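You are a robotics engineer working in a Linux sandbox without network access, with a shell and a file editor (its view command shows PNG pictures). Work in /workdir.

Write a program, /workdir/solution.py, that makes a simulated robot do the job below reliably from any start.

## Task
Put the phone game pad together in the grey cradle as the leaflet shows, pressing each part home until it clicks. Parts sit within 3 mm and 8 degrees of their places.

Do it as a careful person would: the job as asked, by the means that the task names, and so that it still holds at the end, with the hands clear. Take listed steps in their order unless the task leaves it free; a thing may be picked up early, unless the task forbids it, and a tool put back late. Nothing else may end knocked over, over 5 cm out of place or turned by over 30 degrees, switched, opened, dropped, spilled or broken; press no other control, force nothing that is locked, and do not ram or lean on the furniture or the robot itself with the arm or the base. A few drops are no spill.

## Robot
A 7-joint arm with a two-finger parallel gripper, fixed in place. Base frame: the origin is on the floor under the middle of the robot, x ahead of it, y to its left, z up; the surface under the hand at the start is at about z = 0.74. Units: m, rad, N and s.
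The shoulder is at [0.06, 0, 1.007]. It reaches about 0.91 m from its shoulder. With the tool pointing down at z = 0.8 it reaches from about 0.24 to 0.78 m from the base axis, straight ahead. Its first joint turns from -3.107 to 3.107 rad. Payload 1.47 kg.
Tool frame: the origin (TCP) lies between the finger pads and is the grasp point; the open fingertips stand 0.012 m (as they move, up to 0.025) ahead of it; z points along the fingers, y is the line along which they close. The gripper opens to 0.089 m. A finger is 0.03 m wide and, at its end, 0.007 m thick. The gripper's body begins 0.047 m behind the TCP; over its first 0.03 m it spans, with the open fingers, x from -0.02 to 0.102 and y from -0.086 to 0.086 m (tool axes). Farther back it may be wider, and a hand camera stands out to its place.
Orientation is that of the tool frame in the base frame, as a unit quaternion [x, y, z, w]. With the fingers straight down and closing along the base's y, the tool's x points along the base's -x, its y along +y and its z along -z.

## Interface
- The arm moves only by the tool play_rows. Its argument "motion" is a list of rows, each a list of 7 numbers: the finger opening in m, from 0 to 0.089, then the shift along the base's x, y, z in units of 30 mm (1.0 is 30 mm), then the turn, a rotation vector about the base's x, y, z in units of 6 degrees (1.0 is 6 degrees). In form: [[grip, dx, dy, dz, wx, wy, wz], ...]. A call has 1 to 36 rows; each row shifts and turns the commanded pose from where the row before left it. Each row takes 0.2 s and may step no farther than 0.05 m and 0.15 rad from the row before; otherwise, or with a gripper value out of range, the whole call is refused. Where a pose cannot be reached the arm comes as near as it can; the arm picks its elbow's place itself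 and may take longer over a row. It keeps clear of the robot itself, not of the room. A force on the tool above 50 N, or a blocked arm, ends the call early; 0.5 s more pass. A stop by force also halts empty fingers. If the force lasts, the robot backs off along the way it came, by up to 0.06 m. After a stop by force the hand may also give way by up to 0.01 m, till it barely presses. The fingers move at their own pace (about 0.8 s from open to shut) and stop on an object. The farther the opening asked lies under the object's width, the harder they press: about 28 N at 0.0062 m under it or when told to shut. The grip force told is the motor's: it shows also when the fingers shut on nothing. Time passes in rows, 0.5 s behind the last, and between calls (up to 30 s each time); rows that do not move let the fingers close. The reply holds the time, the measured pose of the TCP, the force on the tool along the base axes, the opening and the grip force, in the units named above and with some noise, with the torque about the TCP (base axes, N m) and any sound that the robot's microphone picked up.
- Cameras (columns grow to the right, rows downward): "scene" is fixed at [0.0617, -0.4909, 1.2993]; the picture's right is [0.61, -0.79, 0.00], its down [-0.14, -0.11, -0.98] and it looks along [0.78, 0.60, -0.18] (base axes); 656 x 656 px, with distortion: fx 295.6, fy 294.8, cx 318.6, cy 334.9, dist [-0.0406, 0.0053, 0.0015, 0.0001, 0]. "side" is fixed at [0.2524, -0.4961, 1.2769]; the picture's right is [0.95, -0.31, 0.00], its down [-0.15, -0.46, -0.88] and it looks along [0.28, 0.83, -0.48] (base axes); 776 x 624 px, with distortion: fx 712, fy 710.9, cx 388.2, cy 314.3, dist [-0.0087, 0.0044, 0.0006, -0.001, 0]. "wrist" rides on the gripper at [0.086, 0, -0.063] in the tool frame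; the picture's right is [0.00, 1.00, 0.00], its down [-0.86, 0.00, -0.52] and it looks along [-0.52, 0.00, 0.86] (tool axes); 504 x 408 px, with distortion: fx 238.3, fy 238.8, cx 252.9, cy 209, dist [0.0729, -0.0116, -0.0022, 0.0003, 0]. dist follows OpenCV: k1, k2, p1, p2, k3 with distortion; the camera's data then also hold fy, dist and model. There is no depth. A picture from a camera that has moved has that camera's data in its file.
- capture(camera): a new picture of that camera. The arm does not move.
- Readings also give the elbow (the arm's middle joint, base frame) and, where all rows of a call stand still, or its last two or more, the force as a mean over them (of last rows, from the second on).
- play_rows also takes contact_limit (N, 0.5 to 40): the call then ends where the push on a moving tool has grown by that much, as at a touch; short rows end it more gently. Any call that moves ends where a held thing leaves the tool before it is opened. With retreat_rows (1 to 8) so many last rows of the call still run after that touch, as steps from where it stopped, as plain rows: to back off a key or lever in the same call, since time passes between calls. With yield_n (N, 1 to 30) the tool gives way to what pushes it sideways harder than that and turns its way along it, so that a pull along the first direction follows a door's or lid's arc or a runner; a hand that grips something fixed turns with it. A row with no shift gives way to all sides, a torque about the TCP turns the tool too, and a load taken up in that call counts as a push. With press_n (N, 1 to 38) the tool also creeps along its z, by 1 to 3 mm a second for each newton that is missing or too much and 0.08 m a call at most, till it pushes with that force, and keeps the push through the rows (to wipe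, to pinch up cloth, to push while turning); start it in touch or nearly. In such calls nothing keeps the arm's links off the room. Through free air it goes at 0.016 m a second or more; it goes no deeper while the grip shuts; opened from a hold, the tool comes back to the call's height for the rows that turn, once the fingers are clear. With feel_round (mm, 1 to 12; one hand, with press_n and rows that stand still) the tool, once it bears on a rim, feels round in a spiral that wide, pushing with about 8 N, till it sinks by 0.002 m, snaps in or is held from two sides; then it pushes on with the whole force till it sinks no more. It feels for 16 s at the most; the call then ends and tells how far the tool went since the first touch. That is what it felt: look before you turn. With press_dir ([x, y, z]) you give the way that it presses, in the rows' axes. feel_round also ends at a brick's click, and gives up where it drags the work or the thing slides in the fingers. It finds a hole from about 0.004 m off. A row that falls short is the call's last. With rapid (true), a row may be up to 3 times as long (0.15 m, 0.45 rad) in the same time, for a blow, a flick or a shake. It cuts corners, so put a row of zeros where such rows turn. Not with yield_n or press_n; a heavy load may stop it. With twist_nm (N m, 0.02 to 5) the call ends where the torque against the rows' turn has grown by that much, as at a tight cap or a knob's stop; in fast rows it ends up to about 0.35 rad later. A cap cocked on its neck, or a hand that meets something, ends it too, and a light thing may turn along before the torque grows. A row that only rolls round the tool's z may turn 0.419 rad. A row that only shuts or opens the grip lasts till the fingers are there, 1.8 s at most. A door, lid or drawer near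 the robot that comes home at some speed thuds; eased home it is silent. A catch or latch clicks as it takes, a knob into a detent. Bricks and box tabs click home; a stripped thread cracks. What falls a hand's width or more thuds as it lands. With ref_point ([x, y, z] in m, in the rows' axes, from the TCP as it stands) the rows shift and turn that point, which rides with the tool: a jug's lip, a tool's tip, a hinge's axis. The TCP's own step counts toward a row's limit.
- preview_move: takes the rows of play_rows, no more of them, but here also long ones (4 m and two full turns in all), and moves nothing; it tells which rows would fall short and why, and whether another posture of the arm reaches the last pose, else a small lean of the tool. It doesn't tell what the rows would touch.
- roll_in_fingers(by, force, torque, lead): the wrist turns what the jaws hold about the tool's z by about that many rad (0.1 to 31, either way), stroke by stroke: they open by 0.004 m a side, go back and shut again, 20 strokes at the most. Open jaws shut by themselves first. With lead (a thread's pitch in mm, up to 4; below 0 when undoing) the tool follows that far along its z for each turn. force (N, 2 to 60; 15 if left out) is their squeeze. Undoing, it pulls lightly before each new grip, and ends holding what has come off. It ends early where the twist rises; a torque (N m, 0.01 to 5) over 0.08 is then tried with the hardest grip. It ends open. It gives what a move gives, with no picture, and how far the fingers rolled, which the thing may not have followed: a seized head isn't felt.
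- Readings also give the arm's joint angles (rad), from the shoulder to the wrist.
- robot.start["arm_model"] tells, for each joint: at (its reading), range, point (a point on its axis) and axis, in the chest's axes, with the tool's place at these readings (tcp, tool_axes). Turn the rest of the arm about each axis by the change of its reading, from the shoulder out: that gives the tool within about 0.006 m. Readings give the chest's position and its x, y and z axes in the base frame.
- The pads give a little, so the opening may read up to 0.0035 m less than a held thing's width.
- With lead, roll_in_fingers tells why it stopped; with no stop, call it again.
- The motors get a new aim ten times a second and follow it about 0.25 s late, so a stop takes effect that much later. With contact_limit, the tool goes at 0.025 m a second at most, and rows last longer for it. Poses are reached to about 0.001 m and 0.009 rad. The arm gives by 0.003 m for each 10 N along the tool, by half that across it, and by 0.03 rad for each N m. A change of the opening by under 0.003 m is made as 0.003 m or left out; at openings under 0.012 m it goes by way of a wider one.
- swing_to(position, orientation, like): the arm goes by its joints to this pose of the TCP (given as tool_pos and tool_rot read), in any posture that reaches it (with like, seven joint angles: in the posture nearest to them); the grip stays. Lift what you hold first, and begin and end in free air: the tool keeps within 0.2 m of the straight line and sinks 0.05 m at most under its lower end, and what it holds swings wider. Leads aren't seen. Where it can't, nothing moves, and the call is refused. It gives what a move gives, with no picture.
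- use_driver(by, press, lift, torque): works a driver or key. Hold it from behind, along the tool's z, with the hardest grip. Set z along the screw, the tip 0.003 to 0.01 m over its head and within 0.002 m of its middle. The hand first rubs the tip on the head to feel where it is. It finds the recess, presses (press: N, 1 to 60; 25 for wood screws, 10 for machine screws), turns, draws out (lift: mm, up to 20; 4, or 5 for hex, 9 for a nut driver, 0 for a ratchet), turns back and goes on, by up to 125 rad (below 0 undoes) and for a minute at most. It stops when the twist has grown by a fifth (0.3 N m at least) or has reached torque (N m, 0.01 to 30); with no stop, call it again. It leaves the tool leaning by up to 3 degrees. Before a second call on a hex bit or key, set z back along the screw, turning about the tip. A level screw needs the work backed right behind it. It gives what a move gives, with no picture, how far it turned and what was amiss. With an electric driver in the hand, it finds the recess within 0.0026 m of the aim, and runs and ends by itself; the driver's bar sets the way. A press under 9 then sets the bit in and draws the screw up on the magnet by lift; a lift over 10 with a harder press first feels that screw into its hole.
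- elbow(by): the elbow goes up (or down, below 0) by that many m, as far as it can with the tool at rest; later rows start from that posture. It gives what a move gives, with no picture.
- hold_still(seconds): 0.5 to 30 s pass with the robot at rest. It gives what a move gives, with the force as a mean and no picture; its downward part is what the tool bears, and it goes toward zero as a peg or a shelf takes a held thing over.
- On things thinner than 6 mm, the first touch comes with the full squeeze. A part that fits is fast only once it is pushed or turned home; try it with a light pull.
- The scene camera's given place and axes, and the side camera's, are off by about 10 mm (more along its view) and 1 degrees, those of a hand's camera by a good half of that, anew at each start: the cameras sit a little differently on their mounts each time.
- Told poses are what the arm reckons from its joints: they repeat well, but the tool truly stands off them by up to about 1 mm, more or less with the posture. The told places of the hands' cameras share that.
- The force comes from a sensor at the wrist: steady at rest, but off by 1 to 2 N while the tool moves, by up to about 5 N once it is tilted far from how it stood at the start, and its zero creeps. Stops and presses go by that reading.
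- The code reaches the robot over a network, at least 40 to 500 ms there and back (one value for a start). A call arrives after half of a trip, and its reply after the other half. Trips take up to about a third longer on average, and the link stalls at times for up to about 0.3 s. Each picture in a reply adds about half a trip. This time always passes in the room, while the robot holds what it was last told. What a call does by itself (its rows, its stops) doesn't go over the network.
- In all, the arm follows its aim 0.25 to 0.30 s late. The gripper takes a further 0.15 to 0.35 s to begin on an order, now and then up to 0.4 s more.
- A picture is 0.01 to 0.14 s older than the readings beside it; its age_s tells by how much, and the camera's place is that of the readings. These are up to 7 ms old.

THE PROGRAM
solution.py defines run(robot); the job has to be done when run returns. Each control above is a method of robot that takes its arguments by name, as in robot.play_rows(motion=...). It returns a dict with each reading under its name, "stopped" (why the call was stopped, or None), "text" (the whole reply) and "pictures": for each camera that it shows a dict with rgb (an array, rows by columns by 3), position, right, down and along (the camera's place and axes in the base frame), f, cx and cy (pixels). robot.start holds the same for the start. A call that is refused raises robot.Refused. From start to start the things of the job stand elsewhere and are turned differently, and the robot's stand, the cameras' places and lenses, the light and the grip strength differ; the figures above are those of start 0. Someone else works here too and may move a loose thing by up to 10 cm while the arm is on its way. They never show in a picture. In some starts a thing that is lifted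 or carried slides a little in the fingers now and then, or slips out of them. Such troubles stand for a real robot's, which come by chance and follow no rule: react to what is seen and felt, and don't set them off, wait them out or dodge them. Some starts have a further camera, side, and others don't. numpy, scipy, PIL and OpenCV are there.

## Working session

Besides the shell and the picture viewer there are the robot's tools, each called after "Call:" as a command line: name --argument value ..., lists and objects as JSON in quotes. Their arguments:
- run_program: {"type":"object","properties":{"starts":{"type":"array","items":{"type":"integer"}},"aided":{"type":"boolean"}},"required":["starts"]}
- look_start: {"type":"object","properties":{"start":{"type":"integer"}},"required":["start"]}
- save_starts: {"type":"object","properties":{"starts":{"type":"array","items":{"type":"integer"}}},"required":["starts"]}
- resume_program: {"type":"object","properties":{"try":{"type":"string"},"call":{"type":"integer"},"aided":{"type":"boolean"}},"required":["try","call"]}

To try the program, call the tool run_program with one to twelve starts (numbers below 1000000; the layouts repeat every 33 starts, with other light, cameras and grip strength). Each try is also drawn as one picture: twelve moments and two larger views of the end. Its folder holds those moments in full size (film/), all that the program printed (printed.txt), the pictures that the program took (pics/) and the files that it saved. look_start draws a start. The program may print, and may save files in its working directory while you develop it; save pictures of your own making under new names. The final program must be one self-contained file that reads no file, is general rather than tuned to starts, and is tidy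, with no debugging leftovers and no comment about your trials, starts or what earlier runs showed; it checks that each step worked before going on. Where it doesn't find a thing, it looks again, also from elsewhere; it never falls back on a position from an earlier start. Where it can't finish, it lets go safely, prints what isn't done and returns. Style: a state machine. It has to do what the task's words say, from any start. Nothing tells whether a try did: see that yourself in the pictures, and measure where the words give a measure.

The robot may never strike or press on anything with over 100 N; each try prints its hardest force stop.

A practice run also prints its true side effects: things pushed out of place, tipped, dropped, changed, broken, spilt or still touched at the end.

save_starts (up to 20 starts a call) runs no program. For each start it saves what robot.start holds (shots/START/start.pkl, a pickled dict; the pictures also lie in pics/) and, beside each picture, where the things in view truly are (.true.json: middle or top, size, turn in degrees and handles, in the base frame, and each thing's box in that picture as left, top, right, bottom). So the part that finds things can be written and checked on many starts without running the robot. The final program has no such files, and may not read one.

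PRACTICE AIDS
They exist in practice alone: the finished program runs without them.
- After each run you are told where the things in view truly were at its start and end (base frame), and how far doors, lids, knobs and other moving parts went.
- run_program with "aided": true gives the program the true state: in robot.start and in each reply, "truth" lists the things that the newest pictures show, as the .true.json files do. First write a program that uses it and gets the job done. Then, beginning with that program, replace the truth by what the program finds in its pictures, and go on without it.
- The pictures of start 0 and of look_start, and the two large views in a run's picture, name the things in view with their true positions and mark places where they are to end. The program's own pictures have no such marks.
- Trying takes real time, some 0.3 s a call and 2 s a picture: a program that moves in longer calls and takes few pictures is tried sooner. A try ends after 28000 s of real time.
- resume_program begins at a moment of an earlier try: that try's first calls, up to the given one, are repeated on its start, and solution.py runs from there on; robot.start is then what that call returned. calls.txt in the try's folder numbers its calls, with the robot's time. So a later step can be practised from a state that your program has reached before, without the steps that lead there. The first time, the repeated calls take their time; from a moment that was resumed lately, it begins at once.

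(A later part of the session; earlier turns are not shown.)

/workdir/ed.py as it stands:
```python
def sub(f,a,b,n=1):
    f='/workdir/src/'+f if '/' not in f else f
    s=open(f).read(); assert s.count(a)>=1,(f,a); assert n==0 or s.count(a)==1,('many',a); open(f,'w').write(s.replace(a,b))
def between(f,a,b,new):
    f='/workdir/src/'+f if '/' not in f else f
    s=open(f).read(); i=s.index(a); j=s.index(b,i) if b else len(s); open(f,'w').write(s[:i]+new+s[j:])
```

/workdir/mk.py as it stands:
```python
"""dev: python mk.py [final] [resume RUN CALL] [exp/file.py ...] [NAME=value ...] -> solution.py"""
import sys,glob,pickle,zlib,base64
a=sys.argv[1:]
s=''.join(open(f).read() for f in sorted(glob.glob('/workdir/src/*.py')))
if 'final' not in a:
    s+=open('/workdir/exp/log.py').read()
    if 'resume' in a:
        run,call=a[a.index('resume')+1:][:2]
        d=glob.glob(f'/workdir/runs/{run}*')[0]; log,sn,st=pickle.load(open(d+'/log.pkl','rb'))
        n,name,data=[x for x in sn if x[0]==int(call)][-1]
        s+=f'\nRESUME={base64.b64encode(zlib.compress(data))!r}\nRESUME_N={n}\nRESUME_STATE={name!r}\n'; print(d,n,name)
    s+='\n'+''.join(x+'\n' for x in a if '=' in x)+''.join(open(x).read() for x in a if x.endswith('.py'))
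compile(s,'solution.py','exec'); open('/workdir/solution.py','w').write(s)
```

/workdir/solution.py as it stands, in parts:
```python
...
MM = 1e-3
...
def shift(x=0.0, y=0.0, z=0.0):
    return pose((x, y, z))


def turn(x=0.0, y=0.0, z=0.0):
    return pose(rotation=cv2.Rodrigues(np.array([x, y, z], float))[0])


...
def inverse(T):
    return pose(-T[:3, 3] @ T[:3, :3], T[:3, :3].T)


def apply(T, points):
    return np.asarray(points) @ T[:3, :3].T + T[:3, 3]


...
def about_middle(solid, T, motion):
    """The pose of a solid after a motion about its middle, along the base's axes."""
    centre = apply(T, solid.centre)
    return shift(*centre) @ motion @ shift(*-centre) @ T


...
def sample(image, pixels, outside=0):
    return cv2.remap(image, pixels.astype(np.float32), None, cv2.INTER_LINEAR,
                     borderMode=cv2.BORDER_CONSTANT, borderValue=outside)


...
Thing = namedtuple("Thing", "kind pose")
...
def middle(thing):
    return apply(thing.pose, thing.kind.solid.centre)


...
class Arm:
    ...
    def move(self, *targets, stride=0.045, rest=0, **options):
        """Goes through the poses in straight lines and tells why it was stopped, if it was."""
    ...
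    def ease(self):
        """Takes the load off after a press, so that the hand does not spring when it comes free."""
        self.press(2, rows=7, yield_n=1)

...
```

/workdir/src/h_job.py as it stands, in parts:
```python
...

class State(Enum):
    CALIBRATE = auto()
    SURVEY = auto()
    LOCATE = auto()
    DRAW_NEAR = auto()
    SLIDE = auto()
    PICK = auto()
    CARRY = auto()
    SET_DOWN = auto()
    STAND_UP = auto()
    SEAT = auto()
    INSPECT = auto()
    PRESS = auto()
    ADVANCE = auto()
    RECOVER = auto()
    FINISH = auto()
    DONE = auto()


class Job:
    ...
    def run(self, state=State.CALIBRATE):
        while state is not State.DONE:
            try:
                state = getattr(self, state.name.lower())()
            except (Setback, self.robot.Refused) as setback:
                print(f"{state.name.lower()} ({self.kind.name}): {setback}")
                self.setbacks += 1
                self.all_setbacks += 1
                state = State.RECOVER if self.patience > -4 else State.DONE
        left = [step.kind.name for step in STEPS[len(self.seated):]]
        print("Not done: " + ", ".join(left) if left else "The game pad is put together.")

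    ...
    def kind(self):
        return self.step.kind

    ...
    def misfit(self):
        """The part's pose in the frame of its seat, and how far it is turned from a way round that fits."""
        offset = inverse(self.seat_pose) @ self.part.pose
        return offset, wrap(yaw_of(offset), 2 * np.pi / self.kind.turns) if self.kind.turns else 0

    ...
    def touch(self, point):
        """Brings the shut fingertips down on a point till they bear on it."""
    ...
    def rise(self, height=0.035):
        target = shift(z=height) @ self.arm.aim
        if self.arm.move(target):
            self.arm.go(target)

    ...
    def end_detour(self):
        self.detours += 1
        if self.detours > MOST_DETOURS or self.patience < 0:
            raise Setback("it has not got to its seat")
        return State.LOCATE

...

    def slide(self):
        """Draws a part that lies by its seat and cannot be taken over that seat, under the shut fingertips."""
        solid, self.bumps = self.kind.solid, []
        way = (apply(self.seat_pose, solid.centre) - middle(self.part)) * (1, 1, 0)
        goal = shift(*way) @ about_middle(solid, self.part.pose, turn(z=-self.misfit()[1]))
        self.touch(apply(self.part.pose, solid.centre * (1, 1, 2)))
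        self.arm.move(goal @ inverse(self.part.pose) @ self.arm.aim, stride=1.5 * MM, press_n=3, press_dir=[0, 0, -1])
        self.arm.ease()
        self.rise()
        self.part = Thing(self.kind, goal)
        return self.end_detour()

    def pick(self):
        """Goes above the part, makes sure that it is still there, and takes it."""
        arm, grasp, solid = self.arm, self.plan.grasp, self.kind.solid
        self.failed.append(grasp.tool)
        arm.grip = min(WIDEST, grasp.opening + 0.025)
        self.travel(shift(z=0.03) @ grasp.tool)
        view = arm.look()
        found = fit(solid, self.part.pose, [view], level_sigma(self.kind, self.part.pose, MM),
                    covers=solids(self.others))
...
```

```bash
cd /workdir && cat src/a_geometry.py src/c_vision.py
```

```text
"""Assembles the phone game pad in its cradle, in the order of the leaflet.

Every part has a small solid model. The hand camera is calibrated on the cradle, parts are
found by colour and placed by fitting their model's edges to the pictures, grasps are chosen
against a model of the bench, and a state machine picks, seats and checks one part at a time.
Models and seats are given in mm; everything else is in m, rad and N.
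"""
import itertools
from collections import namedtuple
from enum import Enum, auto
from functools import cached_property

import cv2
import numpy as np
from scipy.ndimage import maximum_filter1d
from scipy.spatial.transform import Rotation

MM = 1e-3
DEG = np.pi / 180
UP = np.array([0.0, 0.0, 1.0])


# ---------------------------------------------------------------- poses (4 x 4 matrices)

def pose(position=(0, 0, 0), rotation=None):
    T = np.eye(4)
    T[:3, 3] = position
    if rotation is not None:
        T[:3, :3] = rotation
    return T


def shift(x=0.0, y=0.0, z=0.0):
    return pose((x, y, z))


def turn(x=0.0, y=0.0, z=0.0):
    return pose(rotation=cv2.Rodrigues(np.array([x, y, z], float))[0])


def nudge(step):
    """The pose of a shift and a rotation vector."""
    return shift(*step[:3]) @ turn(*step[3:6])


def inverse(T):
    return pose(-T[:3, 3] @ T[:3, :3], T[:3, :3].T)


def apply(T, points):
    return np.asarray(points) @ T[:3, :3].T + T[:3, 3]


def rotation_between(A, B):
    """The rotation vector, in base axes, that turns pose A into pose B."""
    return Rotation.from_matrix(B[:3, :3] @ A[:3, :3].T).as_rotvec()


def distance(A, B):
    return float(np.linalg.norm(A[:3, 3] - B[:3, 3]))


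def yaw_of(T):
    return float(np.arctan2(T[1, 0], T[0, 0]))


def tilt_of(T):
    return float(np.arccos(np.clip(T[2, 2], -1, 1)))


def wrap(angle, period=2 * np.pi):
    return (angle + period / 2) % period - period / 2


def unit(v):
    return v / np.maximum(np.linalg.norm(v, axis=-1, keepdims=True), 1e-12)


def spread(span, pitch):
    """Even steps of about that pitch from -span to span."""
    return np.linspace(-1, 1, 2 * round(span / pitch) + 1) * span * (span > pitch / 2)


def combinations(*axes):
    return np.stack(np.meshgrid(*axes, indexing="ij"), -1).reshape(-1, len(axes)).astype(float)


def solve(residuals, x, sigma, scale=0.5, rounds=4):
    """Robust least squares from x on, for parameters with the given prior spread round zero."""
    sigma = np.asarray(sigma, float)
    for _ in range(rounds):
        r, weight = residuals(x)
        J = np.stack([(residuals(x + 1e-5 * e)[0] - r) / 1e-5 for e in np.eye(len(x))], 1)
        weight = weight / (1 + (r / scale) ** 2) / scale ** 2
        H = J.T @ (J * weight[:, None]) + np.diag(sigma ** -2.0)
        x = x - np.linalg.solve(H, J.T @ (r * weight) + x / sigma ** 2)
    return x


# ---------------------------------------------------------------- solid models

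class Block:
    """An upright convex piece, in mm: a disc (size is one number) or a rounded box.

    It may taper to the size `top`, which `skew` sets off. A `cut` block is taken out of the
    blocks listed before it.
    """

    def __init__(self, size, z, paint, at=(0, 0), corner=0, top=None, skew=(0, 0), cut=False):
        self.paint, self.cut = paint, cut
        rims = self.outline(size, corner), self.outline(size if top is None else top, corner) + skew
        rims = [np.c_[rim + at, np.full(len(rim), height)] * MM for rim, height in zip(rims, z)]
        self.vertices = np.vstack(rims)
        sides = unit(np.cross(np.roll(rims[0], -1, 0) - rims[0], rims[1] - rims[0]))
        self.normals = np.vstack([sides, UP, -UP])
        self.offsets = np.r_[np.sum(sides * rims[0], 1), z[1] * MM, -z[0] * MM]

    @staticmethod
    def outline(size, corner):
        if np.isscalar(size):
            a = np.arange(16) * np.pi / 8
            return np.c_[np.cos(a), np.sin(a)] * size * 0.506
        points = []
        for k, signs in enumerate([(1, 1), (-1, 1), (-1, -1), (1, -1)]):
            for a in (k + np.linspace(0, 1, 4 if corner else 1)) * np.pi / 2:
                points.append((np.array(size) / 2 - corner) * signs
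                              + corner * np.array([np.cos(a), np.sin(a)]))
        return np.array(points)


class Solid:
    """A body made of blocks, with ray casting and the edges that a camera can see."""

    def __init__(self, *blocks, spacing=2.0):
        self.blocks = blocks
        self.vertices = np.vstack([b.vertices for b in blocks])
        self.normals = np.vstack([b.normals for b in blocks])
        self.offsets = np.concatenate([b.offsets for b in blocks])
        self.first = np.cumsum([0] + [len(b.offsets) for b in blocks])[:-1]
        self.filled = np.array([not b.cut for b in blocks])
        self.paints = np.array([b.paint for b in blocks] + [""])
        self.hull = np.vstack([b.vertices for b in blocks if not b.cut])
        self.low, self.high = self.hull.min(0), self.hull.max(0)
        self.centre = (self.low + self.high) / 2
        self.radius = float(np.linalg.norm(self.hull - self.centre, axis=1).max())
        self.marks = self._mark_edges(spacing * MM)
        self.skin = np.vstack([self.hull, self.mark_points(self.marks)[0][::3]])

    def _mark_edges(self, spacing):
        """Rows of (vertex, vertex, fraction, face, face); the faces flank an upright edge."""
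        marks, base = [], 0
        for block, face in zip(self.blocks, self.first):
            n = len(block.vertices) // 2
            for rim in (0, n):
                ring = block.vertices[rim:rim + n]
                run = np.r_[0, np.cumsum(np.linalg.norm(np.roll(ring, -1, 0) - ring, axis=1))]
                count = max(8, round(run[-1] / spacing))
                for u in np.interp((np.arange(count) + 0.4) / count * run[-1], run, range(n + 1)):
                    marks.append((base + rim + int(u), base + rim + (int(u) + 1) % n, u % 1, 0, 0))
            count = round((block.vertices[n, 2] - block.vertices[0, 2]) / spacing)
            for k, step in itertools.product(range(n), range(count)):
                marks.append((base + k, base + n + k, (step + 0.5) / count,
                              face + k, face + (k - 1) % n))
            base += 2 * n
        marks = np.array(marks)
        points = self.mark_points(marks)[0]
        around = combinations(*[(-1, 1)] * 3) * 0.04 * MM
        return marks[np.any([self.contains(points + d) for d in around], 0)]

    def mark_points(self, marks):
        a, b = self.vertices[marks[:, 0].astype(int)], self.vertices[marks[:, 1].astype(int)]
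        return a + (b - a) * marks[:, 2:3], unit(b - a)

    def _last_block(self, within):
        return within.shape[-1] - 1 - np.argmax(within[..., ::-1], -1)

    def contains(self, points):
        within = np.maximum.reduceat(points @ self.normals.T - self.offsets, self.first, 1) < 0
        return within.any(1) & self.filled[self._last_block(within)]

    def cast(self, eye, rays):
        """For each ray from the eye: the distance to the body (inf for a miss) and the block."""
        slope = (rays @ self.normals.T).astype(np.float32)
        slope[np.abs(slope) < 1e-9] = 1e-9
        t = (self.offsets - self.normals @ eye).astype(np.float32) / slope
        enter = np.maximum.reduceat(np.where(slope < 0, t, -np.inf), self.first, 1)
        leave = np.minimum.reduceat(np.where(slope > 0, t, np.inf), self.first, 1)
        hits = np.where(self.filled, enter, leave) + 5e-6
        within = (hits[:, :, None] > enter[:, None]) & (hits[:, :, None] < leave[:, None])
        block = self._last_block(within)
        hits[~(within.any(2) & self.filled[block] & (enter < leave) & (hits > 0))] = np.inf
        rows, nearest = np.arange(len(rays)), hits.argmin(1)
        depth = hits[rows, nearest]
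        return depth, np.where(np.isfinite(depth), block[rows, nearest], -1)

    def edges(self, eye, pixel):
        """The edge marks that show from the eye, where a pixel spans that angle."""
        facing = self.normals @ eye > self.offsets
        a, b = self.marks[:, 3].astype(int), self.marks[:, 4].astype(int)
        marks = self.marks[(a == b) | (facing[a] != facing[b])]
        points, tangents = self.mark_points(marks)
        ranges = np.linalg.norm(points - eye, axis=1)
        rays = unit(points - eye)
        seen = (self.cast(eye, rays)[0] > ranges - 0.4 * MM) \
            & (np.abs(np.sum(rays * tangents, 1)) < 0.95)
        marks, points, tangents, ranges, rays = (v[seen] for v in (marks, points, tangents, ranges, rays))
        across = unit(np.cross(rays, tangents))
        sides = []
        for sign in (-1, 1):
            beside = unit(rays + sign * pixel * across)
            depth, block = self.cast(eye, beside)
            reach = np.minimum(depth, 10.0)
            level = np.abs(eye[2] + beside[:, 2] * reach - points[:, 2]) < 0.12 * MM
            sides.append((self.paints[block], level, reach - ranges))
        (paint_a, level_a, gap_a), (paint_b, level_b, gap_b) = sides
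        differ = (paint_a != paint_b) | (level_a != level_b) | (np.abs(gap_a - gap_b) > 3 * MM)
        allowed = np.where(marks[:, 3] == marks[:, 4], 2.5, 7) * MM
        keep = differ & (np.minimum(np.abs(gap_a), np.abs(gap_b)) < allowed)
        return Edges(points[keep], tangents[keep], across[keep])


Edges = namedtuple("Edges", "points tangents across")


def about_middle(solid, T, motion):
    """The pose of a solid after a motion about its middle, along the base's axes."""
    centre = apply(T, solid.centre)
    return shift(*centre) @ motion @ shift(*-centre) @ T


# ---------------------------------------------------------------- pictures and model fitting

Matches = namedtuple("Matches", "points pixels normals weights expected")
Fit = namedtuple("Fit", "pose support")
LOCKED = 1e-6  # the freedom of a parameter that is to stay as it is


def sample(image, pixels, outside=0):
    return cv2.remap(image, pixels.astype(np.float32), None, cv2.INTER_LINEAR,
                     borderMode=cv2.BORDER_CONSTANT, borderValue=outside)


class View:
    """A picture with its camera. `covers` are the (solid, pose) pairs that ride in front of it."""

    def __init__(self, picture, covers=()):
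        self.rgb = np.asarray(picture["rgb"], np.float32)
        self.focus = np.array([picture["f"], picture.get("fy", picture["f"])])
        self.middle = np.array([picture["cx"], picture["cy"]])
        self.dist = np.array(picture.get("dist", np.zeros(5)), float)
        axes = np.array([picture[name] for name in ("right", "down", "along")], float).T
        self.pose = pose(picture["position"], Rotation.from_matrix(axes).as_matrix())
        self.covers = list(covers)

    @property
    def eye(self):
        return self.pose[:3, 3]

    def project(self, points, camera=None):
        local = apply(inverse(self.pose if camera is None else camera), points)
        depth = np.maximum(local[..., 2], np.hypot(local[..., 0], local[..., 1]) / 1.8 + 1e-6)
        x, y = local[..., 0] / depth, local[..., 1] / depth
        k1, k2, p1, p2, k3 = self.dist
        r2 = x * x + y * y
        gain = 1 + r2 * (k1 + r2 * (k2 + r2 * k3)) + 2 * (p1 * y + p2 * x)
        return np.stack([x * gain + p2 * r2, y * gain + p1 * r2], -1) * self.focus + self.middle

    def shows(self, pixels, border=3):
        size = np.array(self.rgb.shape[1::-1])
        return np.all((pixels > border) & (pixels < size - 1 - border), -1)

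    def hides(self, points, covers=()):
        hidden = np.zeros(len(points), bool)
        rays, ranges = unit(points - self.eye), np.linalg.norm(points - self.eye, axis=1)
        for solid, T in self.covers + list(covers):
            centre = apply(T, solid.centre) - self.eye
            near = centre @ centre - (rays @ centre) ** 2 < solid.radius ** 2
            if near.any():
                depths = solid.cast(apply(inverse(T), self.eye), rays[near] @ T[:3, :3])[0]
                hidden[near] |= depths < ranges[near] - 0.5 * MM
        return hidden

    def outline(self, solid, T, border, covers):
        """Points on the solid's edges that show, their pixels, the ways along them and how many count."""
        edges = solid.edges(apply(inverse(T), self.eye), 0.8 / self.focus[0])
        points = apply(T, edges.points)
        pixels = self.project(points)
        across = edges.across @ T[:3, :3].T * 0.4 * MM
        hidden = self.hides(np.vstack([points + across, points - across]), covers)
        seen = self.shows(pixels, border) & ~hidden.reshape(2, -1).any(0)
        ahead = self.project(apply(T, edges.points + 0.1 * MM * edges.tangents))
        return edges.points[seen], pixels[seen], unit(ahead - pixels)[seen], max(seen.sum(), 0.4 * len(seen))

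    @cached_property
    def structure(self):
        """The products of the picture's slopes, summed over the colours."""
        gx, gy = (cv2.Sobel(self.rgb, cv2.CV_32F, *order, scale=0.22) for order in ((1, 0), (0, 1)))
        return np.dstack([(gx * gx).sum(2), (gx * gy).sum(2), (gy * gy).sum(2)])

    def contrast(self, solid, T, steps, covers):
        """The share of the solid's edges that the picture has, after each small step about its middle."""
        local, pixels, along, expected = self.outline(solid, T, 6, covers)
        if not len(local):
            return np.zeros(len(steps))
        some = slice(None, None, 1 + len(local) // 150)
        flow = np.array([self.project(apply(about_middle(solid, T, nudge(1e-4 * way)), local[some])) - pixels[some]
                         for way in np.eye(6)], np.float32) / 1e-4
        tx, ty = along[some].T.astype(np.float32)
        shares = []
        for batch in np.array_split(steps.astype(np.float32), 1 + len(steps) // 2000):
            xx, xy, yy = cv2.split(sample(self.structure, pixels[some] + np.tensordot(batch, flow, 1)))
            lengthwise = np.abs(xx * tx ** 2 + 2 * xy * tx * ty + yy * ty ** 2)
            strength = (np.sqrt(np.abs(xx + yy - lengthwise)) - np.sqrt(lengthwise)).clip(0)
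            shares.append((strength / (strength + 12)).mean(1))
        return np.concatenate(shares) * len(local) / expected

    def match(self, solid, T, reach, covers=()):
        """Looks for the solid's edges up to `reach` pixels from where pose T puts them."""
        local, pixels, along, expected = self.outline(solid, T, reach + 3, covers)
        if not len(local):
            return Matches(local, pixels, along, np.zeros(0), expected)
        normals = along[:, ::-1] * (-1, 1)
        offsets = np.arange(-reach - 1, reach + 1.1, 0.25)
        line = pixels[:, None] + offsets[:, None] * normals[:, None]
        profile = sum(cv2.remap(self.rgb, (line + k * along[:, None]).astype(np.float32), None,
                                cv2.INTER_CUBIC) for k in (-1, 0, 1)) / 3
        step = np.linalg.norm(profile[:, 6:] - profile[:, :-6], axis=2)
        offsets = offsets[4:-4]
        peaks = (step[:, 1:-1] > step[:, :-2]) & (step[:, 1:-1] >= step[:, 2:])
        merit = peaks * step[:, 1:-1] * np.exp(-0.85 * (offsets / reach) ** 2)
        best = merit.argmax(1)
        before, top, after = (step[np.arange(len(best)), best + k] for k in range(3))
        offset = offsets[best] + 0.125 * (before - after) / np.minimum(before - 2 * top + after, -1e-6)
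        found = merit.max(1) > 5
        return Matches(local[found], (pixels + offset[:, None] * normals)[found], normals[found],
                       np.minimum(1, top[found] / 30), expected)

    def misfit(self, matches, T, camera=None):
        pixels = self.project(apply(T, matches.points), camera)
        return np.sum((pixels - matches.pixels) * matches.normals, 1)


def fit(solid, guess, views, sigma, frame=None, reaches=(3, 2, 1.5), covers=()):
    """Moves a solid onto its edges in the views; sigma is the freedom along and about `frame`."""
    frame = shift(*apply(guess, solid.centre)) if frame is None else frame
    local = inverse(frame) @ guess

    def residuals(x):
        T = frame @ nudge(x) @ local
        return (np.concatenate([view.misfit(m, T) for view, m in zip(views, matches)]),
                np.concatenate([m.weights for m in matches]))

    x = np.zeros(6)
    for reach in reaches:
        matches = [view.match(solid, frame @ nudge(x) @ local, reach, covers) for view in views]
        x = solve(residuals, x, sigma)
    misfits, weights = residuals(x)
    support = np.sum(weights * (np.abs(misfits) < 0.8)) / max(1, sum(m.expected for m in matches))
    return Fit(frame @ nudge(x) @ local, float(support))


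def scan(solid, guess, views, steps, covers=(), count=1):
    """The poses, a few well apart, that the edges in the views favour among steps from a guess."""
    shares = np.mean([view.contrast(solid, guess, steps, covers) for view in views], 0)
    found = []
    for _ in range(count):
        best = shares.argmax()
        found.append(Fit(about_middle(solid, guess, nudge(steps[best])), shares[best]))
        shares[np.linalg.norm((steps - steps[best]) * np.repeat((1, solid.radius), 3), axis=1) < 2.5 * MM] = 0
    return found


# ---------------------------------------------------------------- the cradle

BENCH_HEIGHT = 0.74

# How the cradle and what lies round it look: x range, y range, blueness, log brightness
CRADLE_SCENE = [
    ((-0.40, 0.37), (-0.16, 0.22), -0.6, 0.15),
    ((-0.32, 0.345), (-0.07, 0.21), 0.5, -0.6),
    ((-0.29, 0.315), (0.10, 0.195), -0.4, -0.2),
    ((-0.29, -0.12), (-0.058, 0.065), -0.4, 0.2),
    ((0.135, 0.31), (-0.058, 0.065), -0.4, 0.2),
    ((-0.098, 0.098), (-0.048, 0.048), 0.0, 0.0),
    ((-0.028, 0.028), (0.0355, 0.0465), -0.1, 0.7),
]


def grid(xs, ys, z=0.0):
    x, y = np.meshgrid(xs, ys)
    return np.stack([x, y, np.full_like(x, z)], -1)


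def correlate_cradle(view, frames, span, window, cell):
    """The best match, within `span` of any of the frames, of a window of the cradle's scene."""
    xs, ys = (np.arange(low, high, cell) for low, high in window)
    template = np.zeros((len(ys), len(xs), 2), np.float32)
    for (x0, x1), (y0, y1), *tones in CRADLE_SCENE:
        template[np.ix_((ys >= y0) & (ys < y1), (xs >= x0) & (xs < x1))] = tones
    logs = np.log(cv2.GaussianBlur(view.rgb, None, 0.8) + 8)
    tones = np.dstack([logs[..., 2] - logs[..., 0], logs.mean(2)])
    steps = round(span / cell)
    ground = grid(*[axis[0] + cell * np.arange(-steps, len(axis) + steps) for axis in (xs, ys)], 0.011)
    best = Fit(None, -1.0)
    for frame in frames:
        flat = sample(tones, view.project(apply(frame, ground)), np.median(tones, (0, 1)).tolist())
        flat += (np.indices(flat.shape).sum(0) % 2).astype(np.float32) * 0.02
        _, score, _, place = cv2.minMaxLoc(cv2.matchTemplate(flat, template, cv2.TM_CCOEFF_NORMED))
        if score > best.support:
            best = Fit(frame @ shift(*(np.array(place) - steps) * cell), score)
    return best


def spot_cradle(view):
    """A rough pose of the cradle from a distant view."""
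    frames = [shift(0.2, 0, BENCH_HEIGHT) @ turn(z=yaw * DEG) for yaw in range(0, 360, 5)]
    return correlate_cradle(view, frames, 0.8, CRADLE_SCENE[0][:2], 6 * MM)


def fit_cradle(view, guess, span, slack):
    """The pose of the cradle as one close view has it, within a span and some slack in yaw."""
    sigma, found = [6 * MM] * 3 + [0.015, 0.015, 0.02], []
    for height in np.arange(-20, 21, 5) * MM:
        frames = [guess @ shift(z=height) @ turn(z=yaw) for yaw in np.arange(-slack, slack + 0.01, 1.5 * DEG)]
        near = correlate_cradle(view, frames, span, ((-0.115, 0.115), (-0.062, 0.07)), 1.5 * MM).pose
        steps = combinations(spread(0.03, 1.5 * MM), spread(4 * MM, MM), 0, 0, 0, spread(DEG, DEG))
        steps[:, :3] = steps[:, :3] @ near[:3, :3].T
        found.append(scan(CRADLE.solid, near, [view], steps)[0])
    tries = [fit(CRADLE.solid, T, [view], sigma, reaches=(5, 4, 3, 2))
             for T, _ in sorted(found, key=lambda f: -f.support)[:4]]
    return fit(CRADLE.solid, max(tries, key=lambda f: f.support).pose, [view], sigma)


def calibrate(views, seen, height):
    """The correction of the hand camera's mount, the pad frame, and how well they explain all views.

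    `seen` holds the fit of the cradle that each view gives by itself; `height` is the bench's.
    """
    supports = np.array([found.support for found in seen])
    trusted = supports >= min(0.8 * supports.max(), np.sort(supports)[-3])
    seen = [found.pose for found in seen]
    start = shift(*np.median([T[:2, 3] for T in seen], 0), height) @ turn(z=yaw_of(seen[supports.argmax()]))

    def cameras(x):
        return [shift(*slip) @ view.pose @ nudge(x[6:12]) for view, slip in zip(views, x[12:].reshape(-1, 3))]

    def residuals(x):
        pad = start @ nudge(x[:6])
        return (np.concatenate([view.misfit(m, pad, camera)
                                for view, m, camera in zip(views, matches, cameras(x))]),
                np.concatenate([m.weights * trust for m, trust in zip(matches, trusted)]))

    sigma = [0.01, 0.01, LOCKED, 2e-4, 2e-4, 0.05] + [0.01] * 3 + [0.02] * 3 + [0.03 * MM] * 3 * len(views)
    x = np.zeros(len(sigma))
    for scale in (10, 2, 0.5, 0.5, 0.5):
        matches = [view.match(CRADLE.solid, T, 2) for view, T in zip(views, seen)]
        x = solve(residuals, x, sigma, scale)
        if scale < 10:
            seen = [view.pose @ inverse(camera) @ start @ nudge(x[:6]) for view, camera in zip(views, cameras(x))]
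            trusted[:] = True
    misfits, weights = residuals(x)
    support = np.sum(weights * (np.abs(misfits) < 0.8)) / sum(m.expected for m in matches)
    return nudge(x[6:12]), start @ nudge(x[:6]), support
```

```bash
cd /workdir && cat > /tmp/e5.py <<'EOF'
from ed import *
f='h_job.py'
between(f,'    def slide(self):','    def pick(self):','''    def slide(self):
        """Draws a part that lies by its seat and cannot be taken over that seat, under the shut fingertips."""
        arm, solid, start, self.bumps = self.arm, self.kind.solid, self.part.pose, []
        way, twist = (apply(self.seat_pose, solid.centre) - middle(self.part)) * (1, 1, 0), -self.misfit()[1]
        goal, beyond = (shift(*share * way) @ about_middle(solid, start, turn(z=share * twist)) for share in (1, 1.5))
        self.touch(apply(start, solid.centre * (1, 1, 2)))
        arm.move(beyond @ inverse(start) @ arm.aim, stride=2 * MM, press_n=3, press_dir=[0, 0, -1])  # the tips slip
        arm.ease()
        self.rise()
        self.part = Thing(self.kind, goal)
        return self.end_detour()

''')
sub(f,'''            except (Setback, self.robot.Refused) as setback:
''','''            except (Setback, self.robot.Refused, *DEGENERATE) as setback:
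''')
sub(f,'''

class State(Enum):''','''DEGENERATE = (ValueError, cv2.error)  # raised where a picture leaves nothing to fit


class State(Enum):''')
EOF
python /tmp/e5.py; sed -n 1,22p src/h_job.py; awk 'length>120' src/*.py; python mk.py final; python - <<'EOF'
import random
random.seed(20241225)
L=random.sample(range(33),33)
S=[33*random.randrange(40,30000)+l for l in L]
print(S[:10],[s%33 for s in S[:10]]); print(S[10:20],[s%33 for s in S[10:20]]); print(S[20:],[s%33 for s in S[20:]])
EOF
grep -n -i "trial\|start [0-9]\|debug\|open(\|pickle\|truth" solution.py; cp solution.py bak/final_0125.py; cp -r src bak/src_0125; python -c "
import ast,sys
t=ast.parse(open('solution.py').read())
defs={n.name for n in ast.walk(t) if isinstance(n,(ast.FunctionDef,ast.ClassDef))}|{x.id for n in t.body if isinstance(n,ast.Assign) for tt in n.targets for x in ast.walk(tt) if isinstance(x,ast.Name)}
used={n.id for n in ast.walk(t) if isinstance(n,ast.Name) and isinstance(n.ctx,ast.Load)}|{n.attr for n in ast.walk(t) if isinstance(n,ast.Attribute)}
print(sorted(defs-used))"
```

```text
# ---------------------------------------------------------------- the job

# Views of the cradle for the calibration: yaw against the pad frame and slant in degrees, distance
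CALIBRATION_VIEWS = [(180, 10, 0.16), (180, 62, 0.17), (240, 35, 0.17), (120, 62, 0.17),
                     (60, 62, 0.17), (0, 10, 0.16), (0, 62, 0.17), (-60, 35, 0.17)]
BENCH_AREA = grid(np.arange(-0.45, 0.42, SEARCH_PITCH), np.arange(-0.345, 0.27, SEARCH_PITCH))
SEARCH_ORDER = [SHELL, COVER, BOARD, CELL, CLIP, KEY, STICK, CAP, MOTOR, RED_BUTTON, *BUTTONS.values()]
PARENTS = {MOTOR: SHELL, CELL: SHELL, BOARD: SHELL, COVER: SHELL, STICK: BOARD, SHELL: CRADLE}
PLATE = 11.8 * MM  # the top of the cradle's plate
HOVER = 22 * MM
PUSHES = (10, 16, 24)
LEAST_MERIT = 0.65  # of a fit that counts as a sighting
MOST_SETBACKS = 12  # in one step; the whole job may have three times as many
MOST_DETOURS = 8    # so often a part may be moved elsewhere than to its seat before that counts as a setback
DEGENERATE = (ValueError, cv2.error)  # raised where a picture leaves nothing to fit


class State(Enum):
    CALIBRATE = auto()
    SURVEY = auto()
[211833, 846455, 965365, 375015, 819167, 784932, 918324, 791821, 871023, 789763] [6, 5, 16, 3, 8, 27, 0, 19, 21, 7]
[469372, 933406, 524451, 186812, 393677, 177488, 868775, 726460, 45846, 934088] [13, 1, 15, 32, 20, 14, 17, 31, 9, 23]
[759424, 565216, 615561, 474108, 499721, 462473, 468860, 883084, 567090, 234178, 857298, 888151, 733748] [28, 25, 12, 30, 2, 11, 29, 4, 18, 10, 24, 22, 26]
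['__init__', 'advance', 'carry', 'draw_near', 'finish', 'inspect', 'locate', 'pick', 'recover', 'set_down', 'slide', 'stand_up', 'survey']
```

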